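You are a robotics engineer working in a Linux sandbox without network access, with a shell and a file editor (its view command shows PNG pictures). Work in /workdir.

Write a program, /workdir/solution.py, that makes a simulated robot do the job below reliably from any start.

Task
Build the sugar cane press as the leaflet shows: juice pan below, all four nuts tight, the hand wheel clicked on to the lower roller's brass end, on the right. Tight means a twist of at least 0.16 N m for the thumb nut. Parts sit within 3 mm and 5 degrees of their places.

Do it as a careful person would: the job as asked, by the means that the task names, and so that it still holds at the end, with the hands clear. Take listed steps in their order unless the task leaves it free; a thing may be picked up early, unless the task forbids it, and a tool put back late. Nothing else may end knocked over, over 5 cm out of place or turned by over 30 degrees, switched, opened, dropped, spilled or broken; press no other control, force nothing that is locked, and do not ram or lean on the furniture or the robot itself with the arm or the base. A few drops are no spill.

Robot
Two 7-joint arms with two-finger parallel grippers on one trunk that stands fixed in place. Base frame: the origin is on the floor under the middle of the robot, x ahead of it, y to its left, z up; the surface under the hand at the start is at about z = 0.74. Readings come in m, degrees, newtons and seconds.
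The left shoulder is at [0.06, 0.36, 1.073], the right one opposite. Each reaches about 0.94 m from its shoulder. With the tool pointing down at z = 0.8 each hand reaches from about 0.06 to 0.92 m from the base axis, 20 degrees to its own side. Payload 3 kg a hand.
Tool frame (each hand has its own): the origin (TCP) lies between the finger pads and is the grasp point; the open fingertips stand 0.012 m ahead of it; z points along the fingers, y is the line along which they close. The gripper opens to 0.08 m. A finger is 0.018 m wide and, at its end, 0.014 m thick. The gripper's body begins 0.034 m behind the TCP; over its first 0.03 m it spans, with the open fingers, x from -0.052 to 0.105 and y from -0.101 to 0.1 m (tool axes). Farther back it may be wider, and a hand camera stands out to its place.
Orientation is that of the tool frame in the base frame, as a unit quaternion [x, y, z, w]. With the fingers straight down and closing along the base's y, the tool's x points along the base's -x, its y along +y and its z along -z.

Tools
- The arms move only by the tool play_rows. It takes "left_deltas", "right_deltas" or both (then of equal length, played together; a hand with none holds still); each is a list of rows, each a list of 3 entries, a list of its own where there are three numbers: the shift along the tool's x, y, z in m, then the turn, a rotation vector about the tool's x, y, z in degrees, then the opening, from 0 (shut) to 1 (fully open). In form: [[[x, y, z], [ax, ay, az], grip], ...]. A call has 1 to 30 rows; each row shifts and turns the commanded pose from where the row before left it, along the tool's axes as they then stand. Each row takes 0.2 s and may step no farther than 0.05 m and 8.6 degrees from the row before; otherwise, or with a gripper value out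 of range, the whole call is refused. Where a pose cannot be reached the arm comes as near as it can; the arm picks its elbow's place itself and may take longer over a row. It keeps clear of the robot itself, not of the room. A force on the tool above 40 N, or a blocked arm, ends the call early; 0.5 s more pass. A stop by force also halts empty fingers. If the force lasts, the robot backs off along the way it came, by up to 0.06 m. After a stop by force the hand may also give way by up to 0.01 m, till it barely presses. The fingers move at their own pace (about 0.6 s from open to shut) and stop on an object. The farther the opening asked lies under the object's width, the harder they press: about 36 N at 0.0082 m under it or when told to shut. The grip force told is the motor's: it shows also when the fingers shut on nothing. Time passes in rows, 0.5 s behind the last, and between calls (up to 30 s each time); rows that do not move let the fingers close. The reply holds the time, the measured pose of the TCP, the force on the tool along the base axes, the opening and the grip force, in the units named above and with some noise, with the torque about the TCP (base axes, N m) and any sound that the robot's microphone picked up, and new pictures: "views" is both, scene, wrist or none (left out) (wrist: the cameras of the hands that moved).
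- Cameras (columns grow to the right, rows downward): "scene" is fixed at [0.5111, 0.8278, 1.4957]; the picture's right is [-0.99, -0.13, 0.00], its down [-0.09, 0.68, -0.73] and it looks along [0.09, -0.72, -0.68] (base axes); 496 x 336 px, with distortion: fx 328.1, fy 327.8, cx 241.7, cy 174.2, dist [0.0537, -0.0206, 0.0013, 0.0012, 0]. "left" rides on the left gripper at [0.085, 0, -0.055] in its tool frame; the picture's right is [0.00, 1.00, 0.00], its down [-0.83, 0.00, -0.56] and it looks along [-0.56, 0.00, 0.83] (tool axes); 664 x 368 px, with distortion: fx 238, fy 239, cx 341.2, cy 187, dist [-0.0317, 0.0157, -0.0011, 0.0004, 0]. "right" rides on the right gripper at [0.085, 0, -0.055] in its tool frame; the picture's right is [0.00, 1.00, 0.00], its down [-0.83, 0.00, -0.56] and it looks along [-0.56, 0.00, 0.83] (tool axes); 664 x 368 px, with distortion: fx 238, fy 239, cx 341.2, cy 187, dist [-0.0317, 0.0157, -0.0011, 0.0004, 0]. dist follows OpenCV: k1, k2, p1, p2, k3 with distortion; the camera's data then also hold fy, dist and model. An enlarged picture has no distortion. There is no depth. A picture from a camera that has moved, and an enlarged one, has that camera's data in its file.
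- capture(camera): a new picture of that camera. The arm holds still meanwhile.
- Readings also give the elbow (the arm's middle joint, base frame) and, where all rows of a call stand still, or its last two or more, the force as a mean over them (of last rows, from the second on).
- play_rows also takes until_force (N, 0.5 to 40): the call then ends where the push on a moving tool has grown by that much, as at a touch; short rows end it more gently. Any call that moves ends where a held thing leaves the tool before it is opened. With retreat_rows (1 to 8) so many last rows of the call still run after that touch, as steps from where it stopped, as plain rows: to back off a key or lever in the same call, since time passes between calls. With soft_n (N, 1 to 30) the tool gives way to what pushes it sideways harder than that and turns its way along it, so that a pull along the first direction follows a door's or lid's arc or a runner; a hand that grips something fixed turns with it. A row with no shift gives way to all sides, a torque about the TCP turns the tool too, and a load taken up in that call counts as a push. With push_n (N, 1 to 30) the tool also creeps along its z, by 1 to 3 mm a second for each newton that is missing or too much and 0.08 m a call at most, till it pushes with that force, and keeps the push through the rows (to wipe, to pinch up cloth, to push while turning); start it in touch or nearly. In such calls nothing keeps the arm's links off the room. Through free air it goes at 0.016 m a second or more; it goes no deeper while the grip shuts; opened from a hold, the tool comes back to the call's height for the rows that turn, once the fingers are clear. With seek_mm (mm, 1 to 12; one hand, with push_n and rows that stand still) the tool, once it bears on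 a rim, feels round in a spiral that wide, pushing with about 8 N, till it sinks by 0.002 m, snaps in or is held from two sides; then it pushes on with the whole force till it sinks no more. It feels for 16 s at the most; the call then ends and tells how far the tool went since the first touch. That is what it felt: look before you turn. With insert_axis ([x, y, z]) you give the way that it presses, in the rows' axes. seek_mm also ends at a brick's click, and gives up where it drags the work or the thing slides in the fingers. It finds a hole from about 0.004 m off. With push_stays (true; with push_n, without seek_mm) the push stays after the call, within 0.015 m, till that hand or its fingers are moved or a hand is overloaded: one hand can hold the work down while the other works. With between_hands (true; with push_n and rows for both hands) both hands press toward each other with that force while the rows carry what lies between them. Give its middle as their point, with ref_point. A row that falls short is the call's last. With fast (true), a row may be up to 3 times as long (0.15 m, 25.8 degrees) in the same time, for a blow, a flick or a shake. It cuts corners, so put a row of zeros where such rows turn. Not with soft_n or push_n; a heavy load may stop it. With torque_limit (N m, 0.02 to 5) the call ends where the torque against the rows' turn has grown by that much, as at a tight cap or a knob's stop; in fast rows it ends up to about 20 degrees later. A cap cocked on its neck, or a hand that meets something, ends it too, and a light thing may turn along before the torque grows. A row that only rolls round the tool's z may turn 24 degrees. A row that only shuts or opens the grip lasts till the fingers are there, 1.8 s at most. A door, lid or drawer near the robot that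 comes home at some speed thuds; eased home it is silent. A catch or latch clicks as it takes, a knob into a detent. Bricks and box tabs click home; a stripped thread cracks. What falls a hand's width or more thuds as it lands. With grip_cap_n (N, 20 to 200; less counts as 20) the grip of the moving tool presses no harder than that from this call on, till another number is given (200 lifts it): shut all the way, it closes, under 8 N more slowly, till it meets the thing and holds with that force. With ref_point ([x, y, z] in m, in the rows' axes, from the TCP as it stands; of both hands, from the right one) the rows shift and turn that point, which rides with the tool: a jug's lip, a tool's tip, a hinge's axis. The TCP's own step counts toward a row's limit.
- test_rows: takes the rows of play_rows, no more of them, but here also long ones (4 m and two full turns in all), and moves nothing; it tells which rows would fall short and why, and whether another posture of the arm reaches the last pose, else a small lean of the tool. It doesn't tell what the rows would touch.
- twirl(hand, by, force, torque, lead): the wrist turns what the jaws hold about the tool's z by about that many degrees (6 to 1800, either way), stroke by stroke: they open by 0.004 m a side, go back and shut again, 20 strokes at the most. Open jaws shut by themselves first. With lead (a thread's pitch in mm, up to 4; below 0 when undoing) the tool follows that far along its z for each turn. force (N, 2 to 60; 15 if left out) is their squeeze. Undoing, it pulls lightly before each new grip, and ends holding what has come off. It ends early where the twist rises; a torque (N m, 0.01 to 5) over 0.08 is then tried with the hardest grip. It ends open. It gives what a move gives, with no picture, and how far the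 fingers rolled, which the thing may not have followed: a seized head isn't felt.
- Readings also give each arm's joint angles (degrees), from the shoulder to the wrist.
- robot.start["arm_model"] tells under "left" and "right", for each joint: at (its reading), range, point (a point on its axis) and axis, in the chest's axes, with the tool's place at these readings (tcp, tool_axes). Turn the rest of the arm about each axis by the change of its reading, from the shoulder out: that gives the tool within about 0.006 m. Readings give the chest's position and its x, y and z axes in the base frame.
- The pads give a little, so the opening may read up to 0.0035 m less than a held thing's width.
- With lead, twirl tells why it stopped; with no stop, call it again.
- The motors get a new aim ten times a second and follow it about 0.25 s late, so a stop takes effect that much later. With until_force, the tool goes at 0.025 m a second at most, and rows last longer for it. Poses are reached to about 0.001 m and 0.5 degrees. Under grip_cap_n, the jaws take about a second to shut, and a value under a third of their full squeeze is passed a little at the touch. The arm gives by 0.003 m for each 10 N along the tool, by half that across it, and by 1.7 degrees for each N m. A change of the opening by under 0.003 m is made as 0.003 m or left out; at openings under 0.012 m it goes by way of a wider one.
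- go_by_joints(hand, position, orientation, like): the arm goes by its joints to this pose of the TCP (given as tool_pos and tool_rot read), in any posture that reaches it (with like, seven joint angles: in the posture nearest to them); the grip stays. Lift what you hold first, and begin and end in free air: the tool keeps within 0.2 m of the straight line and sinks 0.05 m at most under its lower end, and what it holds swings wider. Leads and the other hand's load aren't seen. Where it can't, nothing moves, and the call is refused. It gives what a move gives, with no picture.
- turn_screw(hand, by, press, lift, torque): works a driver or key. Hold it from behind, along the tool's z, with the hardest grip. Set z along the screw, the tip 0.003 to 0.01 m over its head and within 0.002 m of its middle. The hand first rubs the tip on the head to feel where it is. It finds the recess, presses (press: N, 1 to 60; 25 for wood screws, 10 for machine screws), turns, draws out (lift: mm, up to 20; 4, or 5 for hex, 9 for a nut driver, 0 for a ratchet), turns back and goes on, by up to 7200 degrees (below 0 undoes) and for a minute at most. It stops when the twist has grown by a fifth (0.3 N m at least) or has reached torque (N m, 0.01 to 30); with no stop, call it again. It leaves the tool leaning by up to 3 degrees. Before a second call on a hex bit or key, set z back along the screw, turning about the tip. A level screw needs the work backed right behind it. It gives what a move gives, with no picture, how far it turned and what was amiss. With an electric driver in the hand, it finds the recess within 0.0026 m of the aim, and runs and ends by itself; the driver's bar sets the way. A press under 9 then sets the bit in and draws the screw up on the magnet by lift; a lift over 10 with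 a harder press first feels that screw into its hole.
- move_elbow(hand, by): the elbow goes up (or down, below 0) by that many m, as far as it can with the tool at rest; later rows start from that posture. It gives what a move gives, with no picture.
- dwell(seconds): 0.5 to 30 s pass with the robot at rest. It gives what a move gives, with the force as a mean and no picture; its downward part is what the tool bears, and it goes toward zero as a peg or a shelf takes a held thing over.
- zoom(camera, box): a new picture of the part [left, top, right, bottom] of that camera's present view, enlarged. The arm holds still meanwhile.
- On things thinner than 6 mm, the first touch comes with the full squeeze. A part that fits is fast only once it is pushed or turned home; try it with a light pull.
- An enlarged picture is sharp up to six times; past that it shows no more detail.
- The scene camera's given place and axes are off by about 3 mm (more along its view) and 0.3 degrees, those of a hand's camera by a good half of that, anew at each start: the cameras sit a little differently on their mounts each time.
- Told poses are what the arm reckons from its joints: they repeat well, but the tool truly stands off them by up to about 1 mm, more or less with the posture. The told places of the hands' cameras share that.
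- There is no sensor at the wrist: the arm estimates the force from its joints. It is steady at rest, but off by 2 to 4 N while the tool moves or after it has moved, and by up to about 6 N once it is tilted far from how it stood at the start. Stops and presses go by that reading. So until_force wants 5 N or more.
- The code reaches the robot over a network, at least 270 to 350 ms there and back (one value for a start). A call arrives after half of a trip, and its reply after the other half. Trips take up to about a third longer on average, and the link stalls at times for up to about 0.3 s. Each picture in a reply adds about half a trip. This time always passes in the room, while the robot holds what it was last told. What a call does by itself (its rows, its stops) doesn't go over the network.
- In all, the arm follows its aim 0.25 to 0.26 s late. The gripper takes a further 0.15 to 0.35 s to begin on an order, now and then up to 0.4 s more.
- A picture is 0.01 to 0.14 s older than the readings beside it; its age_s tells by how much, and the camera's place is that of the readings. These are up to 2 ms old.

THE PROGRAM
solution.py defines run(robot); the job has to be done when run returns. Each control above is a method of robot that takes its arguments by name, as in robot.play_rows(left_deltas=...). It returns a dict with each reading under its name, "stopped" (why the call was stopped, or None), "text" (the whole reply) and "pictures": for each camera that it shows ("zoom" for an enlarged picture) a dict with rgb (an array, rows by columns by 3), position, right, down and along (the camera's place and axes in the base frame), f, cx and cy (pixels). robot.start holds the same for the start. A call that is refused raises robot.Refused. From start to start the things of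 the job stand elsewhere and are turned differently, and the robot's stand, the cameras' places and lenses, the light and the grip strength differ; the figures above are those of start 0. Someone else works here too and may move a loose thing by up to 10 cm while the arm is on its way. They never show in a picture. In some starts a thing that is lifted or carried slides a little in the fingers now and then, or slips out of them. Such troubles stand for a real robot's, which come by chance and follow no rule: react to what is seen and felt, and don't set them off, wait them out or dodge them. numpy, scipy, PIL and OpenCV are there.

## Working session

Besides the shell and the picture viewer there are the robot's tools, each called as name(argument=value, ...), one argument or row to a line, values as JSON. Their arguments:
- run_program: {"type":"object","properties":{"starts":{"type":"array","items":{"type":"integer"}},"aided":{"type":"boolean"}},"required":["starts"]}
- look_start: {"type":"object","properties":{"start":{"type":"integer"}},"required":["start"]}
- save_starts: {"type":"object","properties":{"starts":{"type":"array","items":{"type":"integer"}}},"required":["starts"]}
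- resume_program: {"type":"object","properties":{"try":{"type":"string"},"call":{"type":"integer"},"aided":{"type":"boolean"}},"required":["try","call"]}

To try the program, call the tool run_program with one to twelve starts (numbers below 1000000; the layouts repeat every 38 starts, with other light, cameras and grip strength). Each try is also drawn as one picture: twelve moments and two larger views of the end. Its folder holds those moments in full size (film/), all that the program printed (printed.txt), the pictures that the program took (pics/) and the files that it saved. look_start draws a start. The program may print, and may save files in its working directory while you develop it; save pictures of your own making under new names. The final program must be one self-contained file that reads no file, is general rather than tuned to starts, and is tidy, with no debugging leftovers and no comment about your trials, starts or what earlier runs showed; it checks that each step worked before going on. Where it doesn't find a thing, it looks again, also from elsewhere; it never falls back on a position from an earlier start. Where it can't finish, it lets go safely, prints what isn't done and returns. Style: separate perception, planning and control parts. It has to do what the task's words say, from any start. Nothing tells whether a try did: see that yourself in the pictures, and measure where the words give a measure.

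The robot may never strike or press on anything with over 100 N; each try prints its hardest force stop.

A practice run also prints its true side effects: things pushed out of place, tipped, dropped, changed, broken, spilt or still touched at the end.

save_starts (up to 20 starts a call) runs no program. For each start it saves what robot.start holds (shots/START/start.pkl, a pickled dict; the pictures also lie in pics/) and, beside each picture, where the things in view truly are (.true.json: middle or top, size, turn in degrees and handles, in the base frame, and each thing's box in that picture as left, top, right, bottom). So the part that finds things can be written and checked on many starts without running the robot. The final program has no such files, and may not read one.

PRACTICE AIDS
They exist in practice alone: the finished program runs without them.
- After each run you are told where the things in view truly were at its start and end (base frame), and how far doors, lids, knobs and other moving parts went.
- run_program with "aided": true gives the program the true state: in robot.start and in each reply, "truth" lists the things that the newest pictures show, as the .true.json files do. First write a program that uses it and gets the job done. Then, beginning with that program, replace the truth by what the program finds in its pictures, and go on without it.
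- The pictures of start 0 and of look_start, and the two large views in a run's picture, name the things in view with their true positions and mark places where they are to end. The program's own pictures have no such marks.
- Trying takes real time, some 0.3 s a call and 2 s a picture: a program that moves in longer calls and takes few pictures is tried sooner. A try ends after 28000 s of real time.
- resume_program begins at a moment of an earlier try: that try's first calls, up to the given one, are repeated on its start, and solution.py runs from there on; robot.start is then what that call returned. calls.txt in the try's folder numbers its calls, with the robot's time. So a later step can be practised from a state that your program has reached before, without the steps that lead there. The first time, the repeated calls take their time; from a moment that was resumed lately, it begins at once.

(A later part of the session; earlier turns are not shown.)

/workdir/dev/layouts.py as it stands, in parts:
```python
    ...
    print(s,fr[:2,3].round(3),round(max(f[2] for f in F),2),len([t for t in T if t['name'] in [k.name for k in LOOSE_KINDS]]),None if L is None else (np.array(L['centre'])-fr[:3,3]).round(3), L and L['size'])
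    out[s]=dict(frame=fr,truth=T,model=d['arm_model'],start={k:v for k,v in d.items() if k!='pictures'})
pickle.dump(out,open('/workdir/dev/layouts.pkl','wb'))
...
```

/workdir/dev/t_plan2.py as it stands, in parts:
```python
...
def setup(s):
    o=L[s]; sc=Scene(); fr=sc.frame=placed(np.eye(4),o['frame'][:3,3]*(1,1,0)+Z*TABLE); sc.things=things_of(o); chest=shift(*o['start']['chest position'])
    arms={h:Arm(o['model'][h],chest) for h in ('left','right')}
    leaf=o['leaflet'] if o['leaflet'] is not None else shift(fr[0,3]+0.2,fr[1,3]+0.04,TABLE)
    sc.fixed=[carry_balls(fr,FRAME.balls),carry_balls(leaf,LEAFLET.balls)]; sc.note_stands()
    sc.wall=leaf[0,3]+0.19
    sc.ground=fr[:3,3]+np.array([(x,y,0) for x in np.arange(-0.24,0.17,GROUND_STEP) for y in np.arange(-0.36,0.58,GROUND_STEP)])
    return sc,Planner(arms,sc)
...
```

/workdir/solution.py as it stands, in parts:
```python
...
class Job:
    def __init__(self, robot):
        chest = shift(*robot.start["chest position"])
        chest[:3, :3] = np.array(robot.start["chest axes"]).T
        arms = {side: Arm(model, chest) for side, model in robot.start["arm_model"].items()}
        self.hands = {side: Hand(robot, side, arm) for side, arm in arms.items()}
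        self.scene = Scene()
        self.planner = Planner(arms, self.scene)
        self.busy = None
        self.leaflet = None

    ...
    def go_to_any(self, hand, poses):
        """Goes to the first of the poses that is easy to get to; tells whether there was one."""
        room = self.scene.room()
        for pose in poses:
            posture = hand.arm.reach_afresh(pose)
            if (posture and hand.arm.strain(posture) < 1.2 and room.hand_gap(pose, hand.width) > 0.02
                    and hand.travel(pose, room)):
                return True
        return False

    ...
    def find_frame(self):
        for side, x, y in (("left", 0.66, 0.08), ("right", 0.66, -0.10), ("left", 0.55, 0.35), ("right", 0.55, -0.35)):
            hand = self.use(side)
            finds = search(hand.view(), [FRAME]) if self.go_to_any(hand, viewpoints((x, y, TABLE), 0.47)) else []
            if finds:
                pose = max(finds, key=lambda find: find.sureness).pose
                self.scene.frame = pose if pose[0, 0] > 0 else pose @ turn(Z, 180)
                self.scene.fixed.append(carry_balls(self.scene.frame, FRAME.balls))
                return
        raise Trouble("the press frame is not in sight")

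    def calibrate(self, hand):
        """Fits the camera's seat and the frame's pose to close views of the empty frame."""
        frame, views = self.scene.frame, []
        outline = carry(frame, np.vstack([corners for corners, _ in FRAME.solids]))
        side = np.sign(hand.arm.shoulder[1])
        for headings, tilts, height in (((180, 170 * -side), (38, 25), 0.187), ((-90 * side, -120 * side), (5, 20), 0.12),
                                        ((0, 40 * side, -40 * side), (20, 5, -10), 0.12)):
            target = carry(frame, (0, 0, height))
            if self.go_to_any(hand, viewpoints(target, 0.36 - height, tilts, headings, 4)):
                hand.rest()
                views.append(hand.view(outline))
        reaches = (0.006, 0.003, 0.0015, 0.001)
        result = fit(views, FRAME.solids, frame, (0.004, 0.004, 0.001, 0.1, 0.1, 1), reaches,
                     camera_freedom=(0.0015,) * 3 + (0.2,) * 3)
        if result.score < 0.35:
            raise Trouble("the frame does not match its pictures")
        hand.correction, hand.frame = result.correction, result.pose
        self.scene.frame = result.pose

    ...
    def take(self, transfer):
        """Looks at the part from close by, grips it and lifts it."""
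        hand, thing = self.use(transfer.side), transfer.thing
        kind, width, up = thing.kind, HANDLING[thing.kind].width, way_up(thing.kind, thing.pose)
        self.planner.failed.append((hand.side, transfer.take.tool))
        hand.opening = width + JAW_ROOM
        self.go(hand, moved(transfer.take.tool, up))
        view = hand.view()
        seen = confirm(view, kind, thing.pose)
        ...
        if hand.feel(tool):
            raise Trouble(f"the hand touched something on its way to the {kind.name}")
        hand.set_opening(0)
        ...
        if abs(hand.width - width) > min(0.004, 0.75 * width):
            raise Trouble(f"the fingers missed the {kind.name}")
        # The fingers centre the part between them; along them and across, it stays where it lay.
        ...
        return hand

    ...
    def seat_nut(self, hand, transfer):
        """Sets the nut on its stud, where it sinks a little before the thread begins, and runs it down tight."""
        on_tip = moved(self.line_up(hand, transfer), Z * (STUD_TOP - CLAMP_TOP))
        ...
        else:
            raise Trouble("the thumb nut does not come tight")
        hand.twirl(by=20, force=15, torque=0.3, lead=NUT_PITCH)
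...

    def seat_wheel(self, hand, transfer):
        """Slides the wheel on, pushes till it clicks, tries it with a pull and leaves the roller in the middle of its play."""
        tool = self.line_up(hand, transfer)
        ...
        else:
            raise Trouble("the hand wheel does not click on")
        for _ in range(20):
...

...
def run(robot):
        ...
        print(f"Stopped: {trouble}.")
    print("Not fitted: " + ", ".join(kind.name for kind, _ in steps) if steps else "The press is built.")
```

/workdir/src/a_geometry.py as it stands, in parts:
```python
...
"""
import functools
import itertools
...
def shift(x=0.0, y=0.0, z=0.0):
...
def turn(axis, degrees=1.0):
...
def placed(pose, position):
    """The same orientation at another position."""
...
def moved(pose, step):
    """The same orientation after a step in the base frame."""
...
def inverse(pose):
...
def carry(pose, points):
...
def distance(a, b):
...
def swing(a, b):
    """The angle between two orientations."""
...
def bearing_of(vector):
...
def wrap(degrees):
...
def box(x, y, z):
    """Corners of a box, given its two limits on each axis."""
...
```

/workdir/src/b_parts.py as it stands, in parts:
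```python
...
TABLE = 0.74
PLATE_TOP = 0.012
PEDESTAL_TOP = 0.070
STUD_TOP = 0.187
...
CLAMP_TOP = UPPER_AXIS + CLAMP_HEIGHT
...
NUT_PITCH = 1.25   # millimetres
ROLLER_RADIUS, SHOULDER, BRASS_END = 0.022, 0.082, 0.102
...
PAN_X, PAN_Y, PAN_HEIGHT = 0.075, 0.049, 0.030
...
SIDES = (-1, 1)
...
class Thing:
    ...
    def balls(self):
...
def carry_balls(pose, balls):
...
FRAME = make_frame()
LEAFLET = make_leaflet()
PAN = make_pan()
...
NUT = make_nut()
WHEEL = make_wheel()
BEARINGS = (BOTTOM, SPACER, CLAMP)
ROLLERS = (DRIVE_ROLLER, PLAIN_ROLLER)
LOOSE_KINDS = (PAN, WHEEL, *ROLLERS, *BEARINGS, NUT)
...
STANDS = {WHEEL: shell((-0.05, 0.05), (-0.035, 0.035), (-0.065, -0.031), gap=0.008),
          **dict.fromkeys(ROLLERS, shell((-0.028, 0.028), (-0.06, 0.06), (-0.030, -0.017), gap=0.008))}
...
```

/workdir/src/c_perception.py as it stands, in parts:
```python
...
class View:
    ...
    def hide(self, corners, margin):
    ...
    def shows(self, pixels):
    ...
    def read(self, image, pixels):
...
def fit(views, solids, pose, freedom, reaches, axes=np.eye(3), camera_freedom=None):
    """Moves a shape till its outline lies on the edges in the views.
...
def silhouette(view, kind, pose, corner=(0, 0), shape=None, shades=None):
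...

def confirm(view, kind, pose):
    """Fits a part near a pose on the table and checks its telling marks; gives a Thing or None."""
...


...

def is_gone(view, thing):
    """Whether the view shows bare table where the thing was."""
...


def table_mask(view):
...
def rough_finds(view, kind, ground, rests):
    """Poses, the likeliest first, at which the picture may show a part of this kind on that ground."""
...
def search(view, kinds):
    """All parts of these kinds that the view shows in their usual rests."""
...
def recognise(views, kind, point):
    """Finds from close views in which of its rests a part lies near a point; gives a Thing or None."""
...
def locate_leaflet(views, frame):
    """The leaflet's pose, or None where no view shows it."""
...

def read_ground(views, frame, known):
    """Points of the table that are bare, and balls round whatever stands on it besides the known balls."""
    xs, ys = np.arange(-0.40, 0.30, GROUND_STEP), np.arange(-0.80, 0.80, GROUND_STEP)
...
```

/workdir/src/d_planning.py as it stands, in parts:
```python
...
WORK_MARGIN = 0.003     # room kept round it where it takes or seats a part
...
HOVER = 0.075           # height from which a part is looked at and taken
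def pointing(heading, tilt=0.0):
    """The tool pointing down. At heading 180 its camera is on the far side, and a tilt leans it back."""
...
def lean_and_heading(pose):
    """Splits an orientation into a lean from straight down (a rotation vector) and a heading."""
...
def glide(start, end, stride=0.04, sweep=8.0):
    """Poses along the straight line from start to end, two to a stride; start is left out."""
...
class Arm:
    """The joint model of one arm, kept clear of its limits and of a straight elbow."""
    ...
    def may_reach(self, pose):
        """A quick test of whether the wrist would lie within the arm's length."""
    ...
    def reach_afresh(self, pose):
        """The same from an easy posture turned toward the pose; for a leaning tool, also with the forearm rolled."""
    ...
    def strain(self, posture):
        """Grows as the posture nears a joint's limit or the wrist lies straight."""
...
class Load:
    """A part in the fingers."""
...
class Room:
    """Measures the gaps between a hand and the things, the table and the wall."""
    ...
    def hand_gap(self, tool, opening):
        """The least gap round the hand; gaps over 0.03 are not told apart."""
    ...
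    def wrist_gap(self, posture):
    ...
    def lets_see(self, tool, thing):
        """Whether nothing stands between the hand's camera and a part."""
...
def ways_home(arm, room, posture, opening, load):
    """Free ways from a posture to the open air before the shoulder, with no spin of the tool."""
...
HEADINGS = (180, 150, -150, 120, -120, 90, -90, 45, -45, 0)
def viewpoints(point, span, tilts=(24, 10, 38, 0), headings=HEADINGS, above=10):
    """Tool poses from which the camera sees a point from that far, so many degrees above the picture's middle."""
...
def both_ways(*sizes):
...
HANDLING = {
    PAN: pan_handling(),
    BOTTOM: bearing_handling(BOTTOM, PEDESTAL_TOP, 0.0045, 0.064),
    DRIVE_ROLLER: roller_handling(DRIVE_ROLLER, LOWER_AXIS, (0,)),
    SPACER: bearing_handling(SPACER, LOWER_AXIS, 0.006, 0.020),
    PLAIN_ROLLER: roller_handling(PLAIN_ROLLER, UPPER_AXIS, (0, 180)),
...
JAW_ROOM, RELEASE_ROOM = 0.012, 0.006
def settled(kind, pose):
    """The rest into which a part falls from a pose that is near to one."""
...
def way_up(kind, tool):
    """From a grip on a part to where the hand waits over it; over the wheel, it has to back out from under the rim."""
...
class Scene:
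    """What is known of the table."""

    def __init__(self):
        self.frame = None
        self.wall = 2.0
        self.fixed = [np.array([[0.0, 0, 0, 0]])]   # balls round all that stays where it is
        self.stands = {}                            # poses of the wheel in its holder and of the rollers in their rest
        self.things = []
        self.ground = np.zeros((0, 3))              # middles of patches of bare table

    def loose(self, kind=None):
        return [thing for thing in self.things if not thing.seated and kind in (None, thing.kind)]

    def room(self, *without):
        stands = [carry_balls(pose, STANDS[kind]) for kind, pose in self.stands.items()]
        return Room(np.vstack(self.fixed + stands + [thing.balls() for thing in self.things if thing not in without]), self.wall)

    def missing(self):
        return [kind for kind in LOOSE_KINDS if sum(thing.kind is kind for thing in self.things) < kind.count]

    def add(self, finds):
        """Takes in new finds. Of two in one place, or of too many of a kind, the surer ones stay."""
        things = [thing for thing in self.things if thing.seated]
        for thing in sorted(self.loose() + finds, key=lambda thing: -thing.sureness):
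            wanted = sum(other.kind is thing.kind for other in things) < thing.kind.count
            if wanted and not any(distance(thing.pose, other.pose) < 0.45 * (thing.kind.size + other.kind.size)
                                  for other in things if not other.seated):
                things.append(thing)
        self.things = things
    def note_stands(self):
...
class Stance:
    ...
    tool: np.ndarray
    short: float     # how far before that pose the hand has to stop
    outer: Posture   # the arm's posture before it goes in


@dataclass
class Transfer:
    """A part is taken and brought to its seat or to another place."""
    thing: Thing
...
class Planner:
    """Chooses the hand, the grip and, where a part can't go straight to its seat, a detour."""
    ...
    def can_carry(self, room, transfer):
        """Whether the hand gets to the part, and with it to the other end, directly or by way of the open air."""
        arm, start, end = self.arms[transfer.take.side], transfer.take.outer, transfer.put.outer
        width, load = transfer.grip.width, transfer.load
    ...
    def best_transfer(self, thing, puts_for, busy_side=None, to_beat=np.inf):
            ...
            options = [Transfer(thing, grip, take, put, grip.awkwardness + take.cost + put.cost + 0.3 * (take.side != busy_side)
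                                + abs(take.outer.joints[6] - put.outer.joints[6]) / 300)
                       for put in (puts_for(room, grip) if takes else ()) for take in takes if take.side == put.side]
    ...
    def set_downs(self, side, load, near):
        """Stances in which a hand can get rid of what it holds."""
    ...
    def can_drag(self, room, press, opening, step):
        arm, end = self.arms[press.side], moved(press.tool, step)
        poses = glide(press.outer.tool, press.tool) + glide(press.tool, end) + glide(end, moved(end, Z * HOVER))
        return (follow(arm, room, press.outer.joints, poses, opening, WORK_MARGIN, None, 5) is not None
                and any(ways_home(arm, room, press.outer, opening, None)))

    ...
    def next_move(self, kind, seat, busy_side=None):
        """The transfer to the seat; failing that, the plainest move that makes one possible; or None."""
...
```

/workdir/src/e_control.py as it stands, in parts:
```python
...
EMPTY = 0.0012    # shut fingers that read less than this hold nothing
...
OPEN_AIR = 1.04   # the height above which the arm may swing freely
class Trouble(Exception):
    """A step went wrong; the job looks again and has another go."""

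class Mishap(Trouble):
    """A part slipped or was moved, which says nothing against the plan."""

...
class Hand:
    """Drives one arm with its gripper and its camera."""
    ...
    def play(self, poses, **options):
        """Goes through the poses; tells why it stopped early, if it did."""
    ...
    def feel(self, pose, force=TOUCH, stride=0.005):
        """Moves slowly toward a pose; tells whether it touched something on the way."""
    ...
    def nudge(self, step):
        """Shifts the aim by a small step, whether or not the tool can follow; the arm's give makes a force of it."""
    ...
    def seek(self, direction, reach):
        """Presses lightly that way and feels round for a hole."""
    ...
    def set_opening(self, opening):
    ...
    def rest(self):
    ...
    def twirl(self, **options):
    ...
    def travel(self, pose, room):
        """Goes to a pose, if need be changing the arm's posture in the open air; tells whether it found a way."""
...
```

View /tmp/m.png

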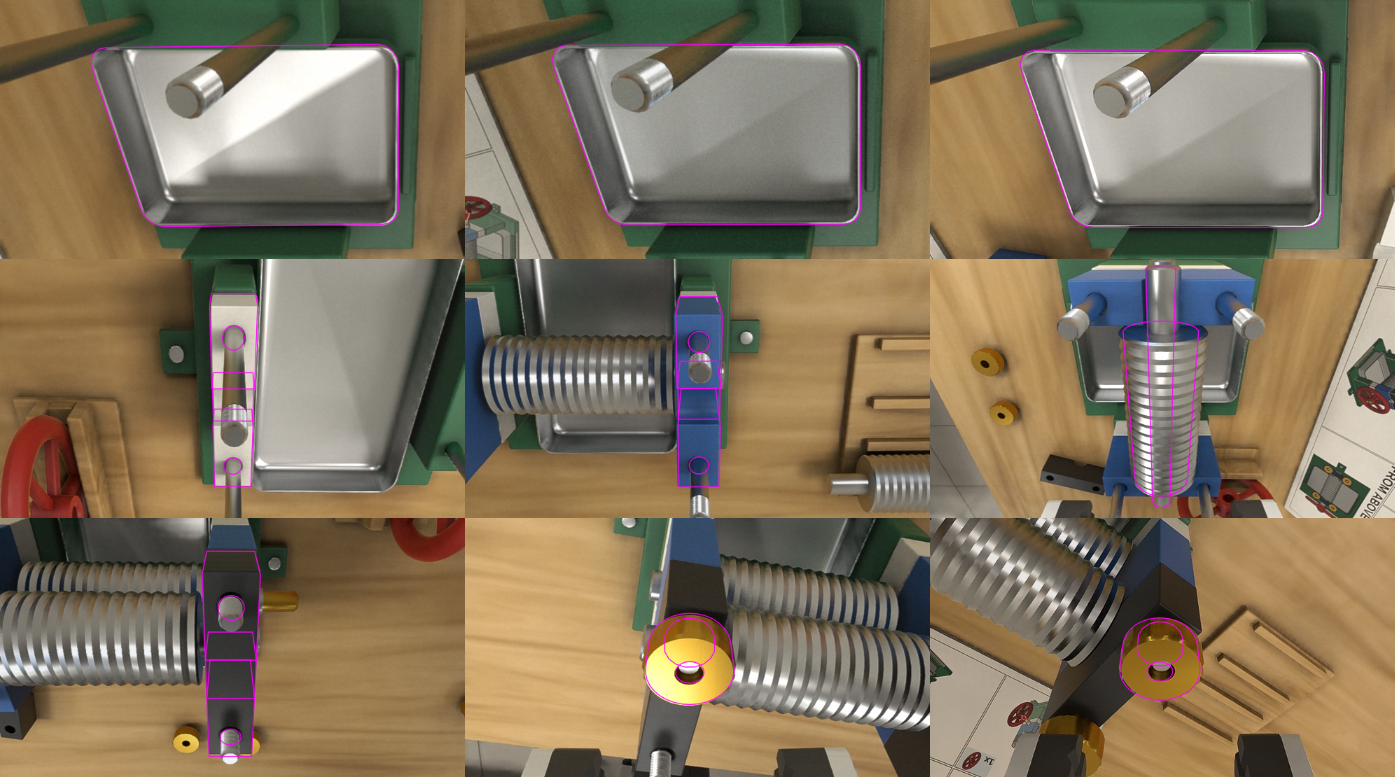

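```bash
cd /workdir; cat > src/f_job.py <<'E'


# ============================================================================
# The job
# ============================================================================

ATTEMPTS = 30   # moves and tries that one step may take


class Hands:
    """The two hands; one has the table while the other waits out of its way."""

    def __init__(self, robot, arms, scene):
        self.both = {side: Hand(robot, side, arm) for side, arm in arms.items()}
        self.scene = scene
        self.busy = None

    def go(self, hand, pose):
        if not hand.travel(pose, self.scene.room()):
            raise Trouble(f"there is no free way for the {hand.side} hand")

    def go_to_any(self, hand, poses):
        """Goes to the first of the poses that is easy to get to; tells whether there was one."""
        room = self.scene.room()
        for pose in poses:
            posture = hand.arm.may_reach(pose) and room.hand_gap(pose, hand.width) > 0.02 and hand.arm.reach_afresh(pose)
            if posture and hand.arm.strain(posture) < 1.2 and room.wrist_gap(posture) > 0.02 and hand.travel(pose, room):
                return True
        return False

    def park(self, hand):
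        side = np.sign(hand.arm.shoulder[1])
        self.go(hand, placed(pointing(-side * 45), hand.arm.shoulder + (0.33, side * 0.15, 0.02)))

    def use(self, side):
        hand = self.both[side]
        if self.busy is not hand:
            self.park(next(other for other in self.both.values() if other is not hand))
            self.busy = hand
        return hand

    def use_near(self, point):
        return self.use(self.busy.side if abs(point[1]) < 0.08 else "left" if point[1] > 0 else "right")


class Scout:
    """Takes the cameras round and keeps the scene up to date."""

    def __init__(self, hands, scene):
        self.hands, self.scene = hands, scene

    # ---- The first look ----

    def find_frame(self):
        for side, x, y in (("left", 0.66, 0.08), ("right", 0.66, -0.10), ("left", 0.55, 0.35), ("right", 0.55, -0.35)):
            hand = self.hands.use(side)
            finds = search(hand.view(), [FRAME]) if self.hands.go_to_any(hand, viewpoints((x, y, TABLE), 0.47)) else []
            if finds:
                pose = max(finds, key=lambda find: find.sureness).pose
                self.scene.frame = pose if pose[0, 0] > 0 else pose @ turn(Z, 180)
                return
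        raise Trouble("the press frame is not in sight")

    def calibrate(self, hand):
        """Fits the camera's seat and the frame's pose to close views of the empty frame."""
        frame, views = self.scene.frame, []
        side = np.sign(hand.arm.shoulder[1])
        for headings, tilts, height in (((180, 170 * -side), (38, 25), 0.187), ((-90 * side, -120 * side), (5, 20), 0.12),
                                        ((0, 40 * side, -40 * side), (20, 5, -10), 0.12)):
            if self.hands.go_to_any(hand, viewpoints(carry(frame, (0, 0, height)), 0.36 - height, tilts, headings, 4)):
                hand.rest()
                views.append(hand.view(carry(frame, FRAME.corners)))
        result = fit(views, FRAME.solids, frame, (0.004, 0.004, 0, 0, 0, 1), (0.006, 0.003, 0.0015, 0.001),
                     camera_freedom=(0.0015,) * 3 + (0.2,) * 3)
        if result.score < 0.4:
            raise Trouble("the frame does not match its pictures")
        hand.correction = hand.correction @ result.correction
        hand.frame = self.scene.frame = result.pose

    def survey(self):
        scene, views = self.scene, []
        self.find_frame()
        for side in sorted(self.hands.both, key=lambda side: side != self.hands.busy.side):
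            hand = self.hands.use(side)
            self.calibrate(hand)
            for x, y in ((0.03, 0.10), (-0.05, 0.33)):
                if self.hands.go_to_any(hand, viewpoints(carry(scene.frame, (x, np.sign(hand.arm.shoulder[1]) * y, 0)), 0.41)):
                    views.append(hand.view())
        if not views:
            raise Trouble("the hands get to no view of the table")
        scene.leaflet = locate_leaflet(views, scene.frame)
        for view in views:
            scene.add([thing for thing in search(self.masked(view), LOOSE_KINDS) if scene.is_on_table(thing.position)])
        scene.note_stands()
        scene.ground, scene.strangers = read_ground(views, scene.frame, scene.outlines())

    def masked(self, view, things=()):
        """The view with the leaflet's drawings and these things left out."""
        if self.scene.leaflet is not None:
            view.hide(carry(self.scene.leaflet, LEAFLET.corners), 0.004)
        for thing in things:
            for corners, _ in thing.kind.solids:
                view.hide(carry(thing.pose, corners), 0.004)
        return view

    # ---- Looking again ----

    def examine(self, thing):
        """Puts in the place of a rough find what close looks from two sides show there."""
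        scene, kind, views = self.scene, thing.kind, []
        hand = self.hands.use_near(thing.position)
        scene.things += [thing] * (thing not in scene.things)
        try:
            room, across = scene.room(thing), bearing_of(thing.pose[:3, 0]) + 90 * (kind not in (*ROLLERS, WHEEL))
            headings = sorted(range(-180, 180, 30), key=lambda heading: abs(np.sin(np.radians(heading - across))))
            for _ in range(2):
                poses = viewpoints(thing.position, 0.15 + 0.7 * kind.length, (-12, 8, 28), headings, 6)
                if self.hands.go_to_any(hand, (pose for pose in poses if room.lets_see(pose, thing))):
                    views.append(hand.view(thing.position + box(*[(-0.8 * kind.length, 0.8 * kind.length)] * 2, (0, 0))))
                    headings = [heading for heading in headings if abs(wrap(heading - lean_and_heading(hand.pose)[1])) > 50]
        finally:
            scene.things.remove(thing)
        found = views and recognise([self.masked(view) for view in views], kind, thing.position)
        if found and scene.is_on_table(found.position):
            scene.add([found])

    def lookouts(self, place):
        """Wide views of the table: round one place first, then of all of it from several sides."""
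        points = [carry(self.scene.frame, (x, side * y, 0))
                  for x, y in ((0.03, 0.10), (-0.05, 0.33), (-0.25, 0.12), (0.02, 0.58)) for side in SIDES]
        points.sort(key=lambda point: (point[1] * place[1] < 0, np.linalg.norm(point - place)))
        for headings in (HEADINGS, HEADINGS[::-1], HEADINGS[5:]):
            for point in [np.array([*place[:2], TABLE])] + points:
                hand = self.hands.use_near(point)
                if self.hands.go_to_any(hand, viewpoints(point, 0.36, headings=headings)):
                    yield hand.view()

    def look_again(self, place):
        """Looks round a place, and on from there till every part is accounted for."""
        scene, tried = self.scene, []
        for view in self.lookouts(place):
            scene.things = [thing for thing in scene.things if thing.seated or not is_gone(view, thing)]
            for kind in scene.missing():
                ground = table_mask(view) * (1 - self.masked(view, scene.things).hidden)
                finds = [Thing(kind, pose) for pose in rough_finds(view, kind, ground, kind.rests) if scene.is_on_table(pose[:3, 3])]
                for find in finds[:3]:
                    if kind in scene.missing() and sum(distance(find.pose, other) < 0.025 for other in tried) < 2:
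                        tried.append(find.pose)
                        self.examine(find)
            if not scene.missing():
                return


class Fitter:
    """Carries out the planner's moves and checks each of them."""

    def __init__(self, hands, scout, scene):
        self.hands, self.scout, self.scene = hands, scout, scene
        self.stance = None     # the one that is being tried
        self.way_back = None   # the pose from which the hand went in, while it is in

    def carry_out(self, move):
        """Makes a move; tells whether it brought a part to its seat."""
        if isinstance(move, Drag):
            self.drag(move)
            return False
        hand = self.take(move)
        if move.to_seat:
            {PAN: self.seat_pan, NUT: self.seat_nut, WHEEL: self.seat_wheel}.get(move.thing.kind, self.seat_by_lowering)(hand, move)
        else:
            self.put_down(hand, move.put)
        return move.to_seat

    def go_in_at(self, hand, stance):
        self.stance = stance
        self.hands.go(hand, stance.outer)
        self.way_back = hand.aim

    def come_out(self, hand, way):
        hand.move(moved(hand.aim, way), stride=0.02 if hand.load else 0.03)
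        self.way_back = None

    def back_off(self):
        """Takes the hand out of a trouble, the way it came or else a little upward."""
        hand, pose = self.hands.busy, self.way_back
        self.way_back = None
        hand.feel(moved(hand.aim, Z * np.clip(OPEN_AIR - hand.aim[2, 3], 0.001, 0.04)) if pose is None else pose, 15, 0.01)

    # ---- On the table ----

    def approach(self, thing, stance, opening):
        """Goes over a part and looks at it from close by; gives the hand and its pose for where the part really lies."""
        hand, scene = self.hands.use(stance.side), self.scene
        hand.opening = opening
        self.go_in_at(hand, stance)
        view = hand.view()
        seen = confirm(view, thing.kind, thing.pose)
        gone = [other for other in scene.loose() if is_gone(view, other)]
        if not seen or distance(seen.pose, thing.pose) > 0.012 or swing(seen.pose, thing.pose) > 6:
            gone.append(thing)
        if gone:
            scene.things = [other for other in scene.things if other not in gone]
            raise Trouble(f"the {gone[-1].kind.name} is not where it was")
        tool, thing.pose = seen.pose @ inverse(thing.pose) @ stance.tool, seen.pose
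        if scene.room(thing).hand_gap(tool, opening) < WORK_MARGIN / 3:
            raise Trouble(f"there is less room round the {thing.kind.name} than it seemed")
        scene.things.remove(thing)
        return hand, tool

    def take(self, transfer):
        kind, width = transfer.thing.kind, transfer.grip.width
        hand, tool = self.approach(transfer.thing, transfer.take, width + JAW_ROOM)
        hand.move(moved(tool, 0.6 * way_up(kind, tool)))
        if hand.feel(tool):
            raise Trouble(f"the hand touched something on its way to the {kind.name}")
        hand.set_opening(0)
        if abs(hand.width - width) > min(0.004, 0.75 * width):
            hand.set_opening(width + JAW_ROOM)
            raise Trouble(f"the fingers missed the {kind.name}")
        # The fingers centre the part between them; along them and across, it stays where it lay.
        hand.load = Load(kind, moved(transfer.load.pose, (inverse(hand.pose) @ tool)[:3, 3] * (1, 0, 1)), hand.width)
        self.way_back = moved(hand.aim, Z * HOVER)
        self.come_out(hand, Z * HOVER)
        return hand

    def inspect_load(self, hand):
        """Finds from a picture how the part really lies in the fingers; tells how far it has shifted."""
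        load = hand.load
        if load.kind is PAN or load.kind in ROLLERS:   # their polish mirrors too much for that
            return 0.0
        pose = hand.pose @ load.pose
        seen = fit_in_hand(hand.view(carry(pose, load.kind.corners)), load.kind, pose)
        load.pose = inverse(hand.pose) @ seen
        return distance(seen, pose)

    def let_go(self, hand, way_out):
        hand.load = None
        hand.set_opening(hand.width + RELEASE_ROOM + 0.001)
        self.come_out(hand, way_out)

    def put_down(self, hand, stance):
        kind = hand.load.kind
        self.go_in_at(hand, stance)
        self.inspect_load(hand)
        tool = stance.part @ inverse(hand.load.pose)
        hand.move(moved(tool, Z * 0.045))
        hand.feel(moved(tool, -Z * 0.006))
        self.let_go(hand, way_up(kind, tool))
        self.scout.examine(Thing(kind, settled(kind, stance.part)))

    def drag(self, drag):
        thing = drag.thing
        hand, tool = self.approach(thing, drag.press, drag.opening)
        hand.move(moved(tool, Z * 0.015))
        if not hand.feel(moved(tool, -Z * 0.005), stride=0.003) or distance(hand.pose, tool) > 0.004:
            raise Trouble(f"the fingertip missed the {thing.kind.name}")
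        hand.nudge(-Z * 0.003)
        self.way_back = moved(self.way_back, drag.step)
        hand.move(moved(hand.aim, drag.step), stride=0.008)
        self.come_out(hand, Z * HOVER)
        self.scout.examine(Thing(thing.kind, moved(thing.pose, drag.step)))

    # ---- In the press ----

    def tries(self, hand, transfer, offsets):
        """Brings the part before its seat and gives, from a fresh look for each try, the tool pose that seats it.

        The hand draws back between the tries. They end early where the part has caught hold.
        """
        name = hand.load.kind.name
        self.go_in_at(hand, transfer.put)
        for offset in offsets:
            if self.inspect_load(hand) > 0.006:
                raise Trouble(f"the {name} sits badly in the fingers")
            tool = moved(self.seat_for(hand, transfer) @ inverse(hand.load.pose), offset)
            hand.move(moved(tool, HANDLING[hand.load.kind].entry))
            self.way_back = hand.aim
            yield tool
            if hand.feel(self.way_back, 15, 0.01):
                return
        raise Trouble(f"the {name} does not go to its seat")

    def seat_for(self, hand, transfer):
        """The part's seat as this hand sees the frame."""
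        return hand.frame @ inverse(self.scene.frame) @ transfer.put.part

    def check_seat(self, hand, transfer):
        """Takes a picture of the seat and notes the part there, if it shows."""
        kind, seat = transfer.thing.kind, self.seat_for(hand, transfer)
        view = hand.view(carry(seat, kind.corners))
        if not is_present(view, kind, seat):
            raise Trouble(f"the {kind.name} did not stay in its seat")
        self.scene.things.append(Thing(kind, transfer.put.part, seated=True))

    def lower(self, hand, transfer, gate, offsets):
        """Lowers the part to its seat. Where it lands on the gate, that high over the seat, it tries beside."""
        short = transfer.put.short
        for tool in self.tries(hand, transfer, offsets):
            hand.move(moved(tool, Z * (gate + 0.007)))
            hand.feel(moved(tool, Z * (short or -0.006)))
            if hand.pose[2, 3] - tool[2, 3] < (short + gate) / 2:
                break

    def seat_by_lowering(self, hand, transfer):
        entry = HANDLING[hand.load.kind].entry
        if hand.load.kind in BEARINGS:
            self.lower(hand, transfer, entry[2] - 0.018, [0.0009 * way for way in (0 * X, 0 * X, X, -X, Y, -Y)])
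        else:
            self.lower(hand, transfer, ROLLER_RADIUS, [Y * across for across in both_ways(0, 0.002, 0.004)])
        self.let_go(hand, entry - Z * transfer.put.short)
        self.check_seat(hand, transfer)

    def seat_pan(self, hand, transfer):
        """Nothing guides the pan closely, so it is taken again and shifted till a picture shows it in its place."""
        entry, seat, grip = HANDLING[PAN].entry, self.seat_for(hand, transfer), transfer.grip
        self.lower(hand, transfer, PEDESTAL_TOP - PLATE_TOP, [Y * across for across in both_ways(0, 0.002, 0.004)])
        for shifts_left in (3, 2, 1, 0):
            tool = hand.aim
            self.let_go(hand, entry)
            seen = fit_pan(hand.view(carry(seat, PAN.corners)), seat, hand.frame)
            if not shifts_left or (distance(seen, seat) < 0.0016 and swing(seen, seat) < 2.5):
                break
            tool, self.way_back = seen @ grip.pose, hand.aim
            hand.move(moved(tool, Z * 0.03))
            hand.feel(tool)
            hand.set_opening(0)
            hand.move(moved(hand.aim, Z * 0.002), moved(seat @ grip.pose, Z * 0.002))
            hand.feel(moved(hand.aim, -Z * 0.006), stride=0.003)
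        self.check_seat(hand, transfer)

    def seat_nut(self, hand, transfer):
        """Sets the nut on its stud, where it sinks a little before the thread begins, and runs it down tight."""
        for tool in self.tries(hand, transfer, [0 * X] * 3):
            on_tip = moved(tool, Z * (STUD_TOP - CLAMP_TOP))
            hand.move(moved(on_tip, Z * 0.007))
            hand.feel(moved(on_tip, -Z * 0.011), stride=0.002)
            if on_tip[2, 3] - hand.pose[2, 3] < 0.003:
                hand.seek(-Z, 0.004)
            if 0.003 < on_tip[2, 3] - hand.pose[2, 3] < 0.009:
                break
        load, hand.load = hand.load, None
        centred = hand.pose @ load.pose @ transfer.grip.pose
        if distance(centred, hand.pose) > 0.0015 or swing(centred, hand.pose) > 1.5:
            hand.set_opening(load.width + JAW_ROOM)
            hand.move(centred)
        if not any("torque" in hand.twirl(by=1800, force=15, torque=0.22, lead=NUT_PITCH) for _ in range(6)):
            hand.set_opening(0)
            hand.load = replace(transfer.load, width=hand.width) if hand.width > EMPTY else None
            raise Trouble("the thumb nut does not come tight")
        hand.twirl(by=20, force=15, torque=0.3, lead=NUT_PITCH)
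        self.come_out(hand, Z * 0.045)
        self.check_seat(hand, transfer)

    def seat_wheel(self, hand, transfer):
        """Slides the wheel on, pushes till it clicks, tries it with a pull and leaves the roller in the middle of its play."""
        for tool in self.tries(hand, transfer, [0.0015 * way for way in (0 * X, Z, -Z, X, -X)]):
            hand.move(moved(tool, Y * (SHOULDER - BRASS_END - 0.007)))
            idle = hand.force[1]
            hand.feel(moved(tool, Y * 0.004), stride=0.003)
            if hand.pose[1, 3] > tool[1, 3] - 0.008:
                break
        for _ in range(3):
            far, near = self.push_till_click(hand, idle), self.pull_lightly(hand, idle)
            if near > far - 0.012:
                break
        else:
            raise Trouble("the hand wheel does not click on")
        for _ in range(20):
            if hand.pose[1, 3] > (near + far) / 2 - 0.0007:
                break
            hand.nudge(Y * (0.002 if hand.force[1] > idle + 2 else 0.001))
        self.let_go(hand, way_up(WHEEL, tool))
        self.check_seat(hand, transfer)

    @staticmethod
    def push_till_click(hand, idle):
        """Pushes harder and harder to the left; tells how far the tool got."""
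        hand.sounds = ""
        for _ in range(25):
            if "snap" in hand.sounds or np.linalg.norm(hand.force) > 36:
                break
            hand.nudge(Y * (0.003 if idle - hand.force[1] < 15 else 0.0015))
        far = hand.pose[1, 3]
        hand.nudge(Y * (far - hand.aim[1, 3]))
        return far

    @staticmethod
    def pull_lightly(hand, idle):
        """Pulls to the right till something holds, or past all play; tells how far the tool got."""
        start = hand.pose[1, 3]
        for _ in range(15):
            if hand.force[1] - idle > 9 or hand.pose[1, 3] < start - 0.014:
                break
            hand.nudge(Y * -0.002)
        return hand.pose[1, 3]


class Job:
    """Goes through the leaflet's steps and deals with what goes wrong."""

    def __init__(self, robot):
        chest = shift(*robot.start["chest position"])
        chest[:3, :3] = np.array(robot.start["chest axes"]).T
        arms = {side: Arm(model, chest) for side, model in robot.start["arm_model"].items()}
        self.scene = Scene()
        self.planner = Planner(arms, self.scene)
        self.hands = Hands(robot, arms, self.scene)
        self.scout = Scout(self.hands, self.scene)
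        self.fitter = Fitter(self.hands, self.scout, self.scene)
        self.trouble_spot = None   # where something went wrong, till it has been looked at

    def attempt(self, action, *arguments):
        """What the action gives, or None where it ran into trouble."""
        fitter = self.fitter
        fitter.stance = None
        try:
            return action(*arguments)
        except Trouble as trouble:
            print(f"Trouble: {trouble}.")
            if fitter.stance and not isinstance(trouble, Slip):
                self.planner.failed.append(fitter.stance)
        if self.hands.busy:
            self.trouble_spot = self.hands.busy.pose[:3, 3]
            with contextlib.suppress(Trouble):
                fitter.back_off()
        return None

    def survey(self):
        self.scout.survey()
        self.trouble_spot = self.scene.frame[:3, 3] if self.scene.missing() else None
        return True

    def unload(self):
        """Sets down what the hand still holds after a trouble."""
        hand = self.hands.busy
        if hand.load:
            stance = next(self.planner.set_downs(hand.side, hand.load, hand.pose[:3, 3]), None)
            if stance is None:
                raise Trouble(f"there is no place for the {hand.load.kind.name}")
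            self.fitter.put_down(hand, stance)

    def advance(self, kind, seat):
        """Makes the next move of a step. True: the part is in its seat; False: there is no way to get it there."""
        self.unload()
        if self.trouble_spot is not None or not self.scene.loose(kind):
            self.scout.look_again(self.hands.busy.pose[:3, 3] if self.trouble_spot is None else self.trouble_spot)
            self.trouble_spot = None
        move = self.planner.next_move(kind, seat, self.hands.busy.side)
        if move is None:
            self.planner.failed.clear()
            for thing in self.scene.loose(kind):
                self.scout.examine(thing)
            move = self.planner.next_move(kind, seat, self.hands.busy.side)
        return move is not None and (self.fitter.carry_out(move) or None)

    def insist(self, attempts, action, *arguments):
        """Repeats an action till it says yes or no."""
        outcomes = (self.attempt(action, *arguments) for _ in range(attempts))
        return next((outcome for outcome in outcomes if outcome is not None), False)

    def withdraw(self):
        """Leaves the table with empty hands; a part that has no place is lowered till it rests."""
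        hand = self.hands.busy
        if hand and hand.load:
            self.attempt(self.unload)
        if hand and hand.load:
            hand.feel(placed(hand.aim, (*hand.aim[:2, 3], TABLE)))
            self.fitter.let_go(hand, Z * HOVER)
        if hand:
            self.hands.park(self.hands.busy)
        return True


def run(robot):
    job = Job(robot)
    steps = [(kind, seat) for kind, handling in HANDLING.items() for seat in handling.seats]
    if job.insist(3, job.survey):
        while steps and job.insist(ATTEMPTS, job.advance, *steps[0]):
            steps.pop(0)
    job.insist(3, job.withdraw)
    print("Not fitted: " + ", ".join(kind.name for kind, _ in steps) if steps else "The press is built.")
E
python - <<'E'
p='src/a_geometry.py'; s=open(p).read()
s=s.replace("import functools","import contextlib\nimport functools"); open(p,'w').write(s)
p='src/e_control.py'; s=open(p).read()
s=s.replace('''class Mishap(Trouble):
    """A part slipped or was moved, which says nothing against the plan."""''','''class Slip(Trouble):
    """A part slipped in the fingers or out of them, which says nothing against the plan."""''').replace("Mishap","Slip")
open(p,'w').write(s)
p='src/c_perception.py'; s=open(p).read()
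s=s.replace('''def confirm(view, kind, pose):''','''def fit_in_hand(view, kind, pose):
    """The pose of a held part, which may have slid and swung between the pads."""
    freedom = (0.003, 0.0003, 0.003, 0, 2, 0) if kind is NUT else (0.003, 0.0005, 0.003, 0.5, 4, 0.2)
    return fit([view], kind.solids, pose, freedom, (0.006, 0.003, 0.0015, 0.001), view.tool[:3, :3]).pose


def fit_pan(view, seat, frame):
    """The pose of the pan on the frame's plate, where pedestals and studs hide some of it."""
    for corners, _ in FRAME.solids:
        if corners[:, 2].max() > PAN_HEIGHT:
            view.hide(carry(frame, corners), 0.002)
    return fit([view], PAN.solids, seat, (0.004, 0.003, 0, 0, 0, 3), (0.006, 0.003, 0.0015, 0.001)).pose


def confirm(view, kind, pose):''')
s=s.replace('''def is_gone(view, thing):''','''def is_present(view, kind, pose):
    """Whether a part's colour fills its outline, as far as that is in sight."""
    mask = silhouette(view, kind, pose) > view.hidden
    return not mask.any() or view.shades[kind.shade][mask].mean() > 0.45


def is_gone(view, thing):''')
s=s.replace('''def read_ground(views, frame, known):
    """Points of the table that are bare, and balls round whatever stands on it besides the known balls."""''','''def read_ground(views, frame, known):
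    """Points of the table that are bare, and balls round whatever stands on it besides the known groups of balls."""''')
open(p,'w').write(s)
p='src/d_planning.py'; s=open(p).read()
old=s[s.index("    def __init__(self):\n        self.frame = None"):s.index("    def missing(self):")]
new='''    def __init__(self):
        self.frame = None
        self.leaflet = None
        self.things = []
        self.stands = {}                   # poses of the wheel in its holder and of the rollers in their rest
        self.strangers = np.zeros((0, 4))  # balls round things that have no part in the job
        self.ground = np.zeros((0, 3))     # middles of patches of bare table

    def loose(self, kind=None):
        return [thing for thing in self.things if not thing.seated and kind in (None, thing.kind)]

    def outlines(self, *without):
        """A group of balls for each known thing."""
        fixed = [carry_balls(pose, kind.balls) for kind, pose in ((FRAME, self.frame), (LEAFLET, self.leaflet)) if pose is not None]
        stands = [carry_balls(pose, STANDS[kind]) for kind, pose in self.stands.items()]
        return fixed + stands + [thing.balls() for thing in self.things if thing not in without]

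    def room(self, *without):
        wall = np.inf if self.leaflet is None else self.leaflet[0, 3] + 0.19
        return Room(np.vstack([self.strangers] + self.outlines(*without)), wall)

    def is_on_table(self, point):
        x, y, _ = carry(inverse(self.frame), point)
        return -0.42 < x < 0.28 and abs(y) < 0.8 and (abs(x) > 0.088 or abs(y) > 0.085)

'''
s=s.replace(old,new)
s=s.replace('''    short: float     # how far before that pose the hand has to stop
    outer: Posture   # the arm's posture before it goes in
''','''    short: float       # how far before that pose the hand has to stop
    posture: Posture   # of the arm before it goes in

    @property
    def outer(self):
        return self.posture.tool
''')
s=s.replace("transfer.take.outer, transfer.put.outer","transfer.take.posture, transfer.put.posture")
s=s.replace("take.outer.joints[6] - put.outer.joints[6]","take.posture.joints[6] - put.posture.joints[6]")
s=s.replace("glide(press.outer.tool, press.tool)","glide(press.outer, press.tool)").replace("press.outer.joints","press.posture.joints").replace("ways_home(arm, room, press.outer,","ways_home(arm, room, press.posture,")
open(p,'w').write(s)
E
grep -n "outer" src/d_planning.py
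```

```text
446:    def outer(self):
509:            outer = inner and arm.reach(moved(tool, entry), inner.joints, rounds=15)
510:            if outer and min(room.wrist_gap(inner), room.wrist_gap(outer)) > 0.006:
511:                cost = max(arm.strain(inner), arm.strain(outer)) + lean / 60 + 0.005 / gap + short * 20 + 2 * failures
512:                yield Stance(side, cost + 2 * abs(tool[2, 1]), part, tool, short, outer)
621:        poses = glide(press.outer, press.tool) + glide(press.tool, end) + glide(end, moved(end, Z * HOVER))
```

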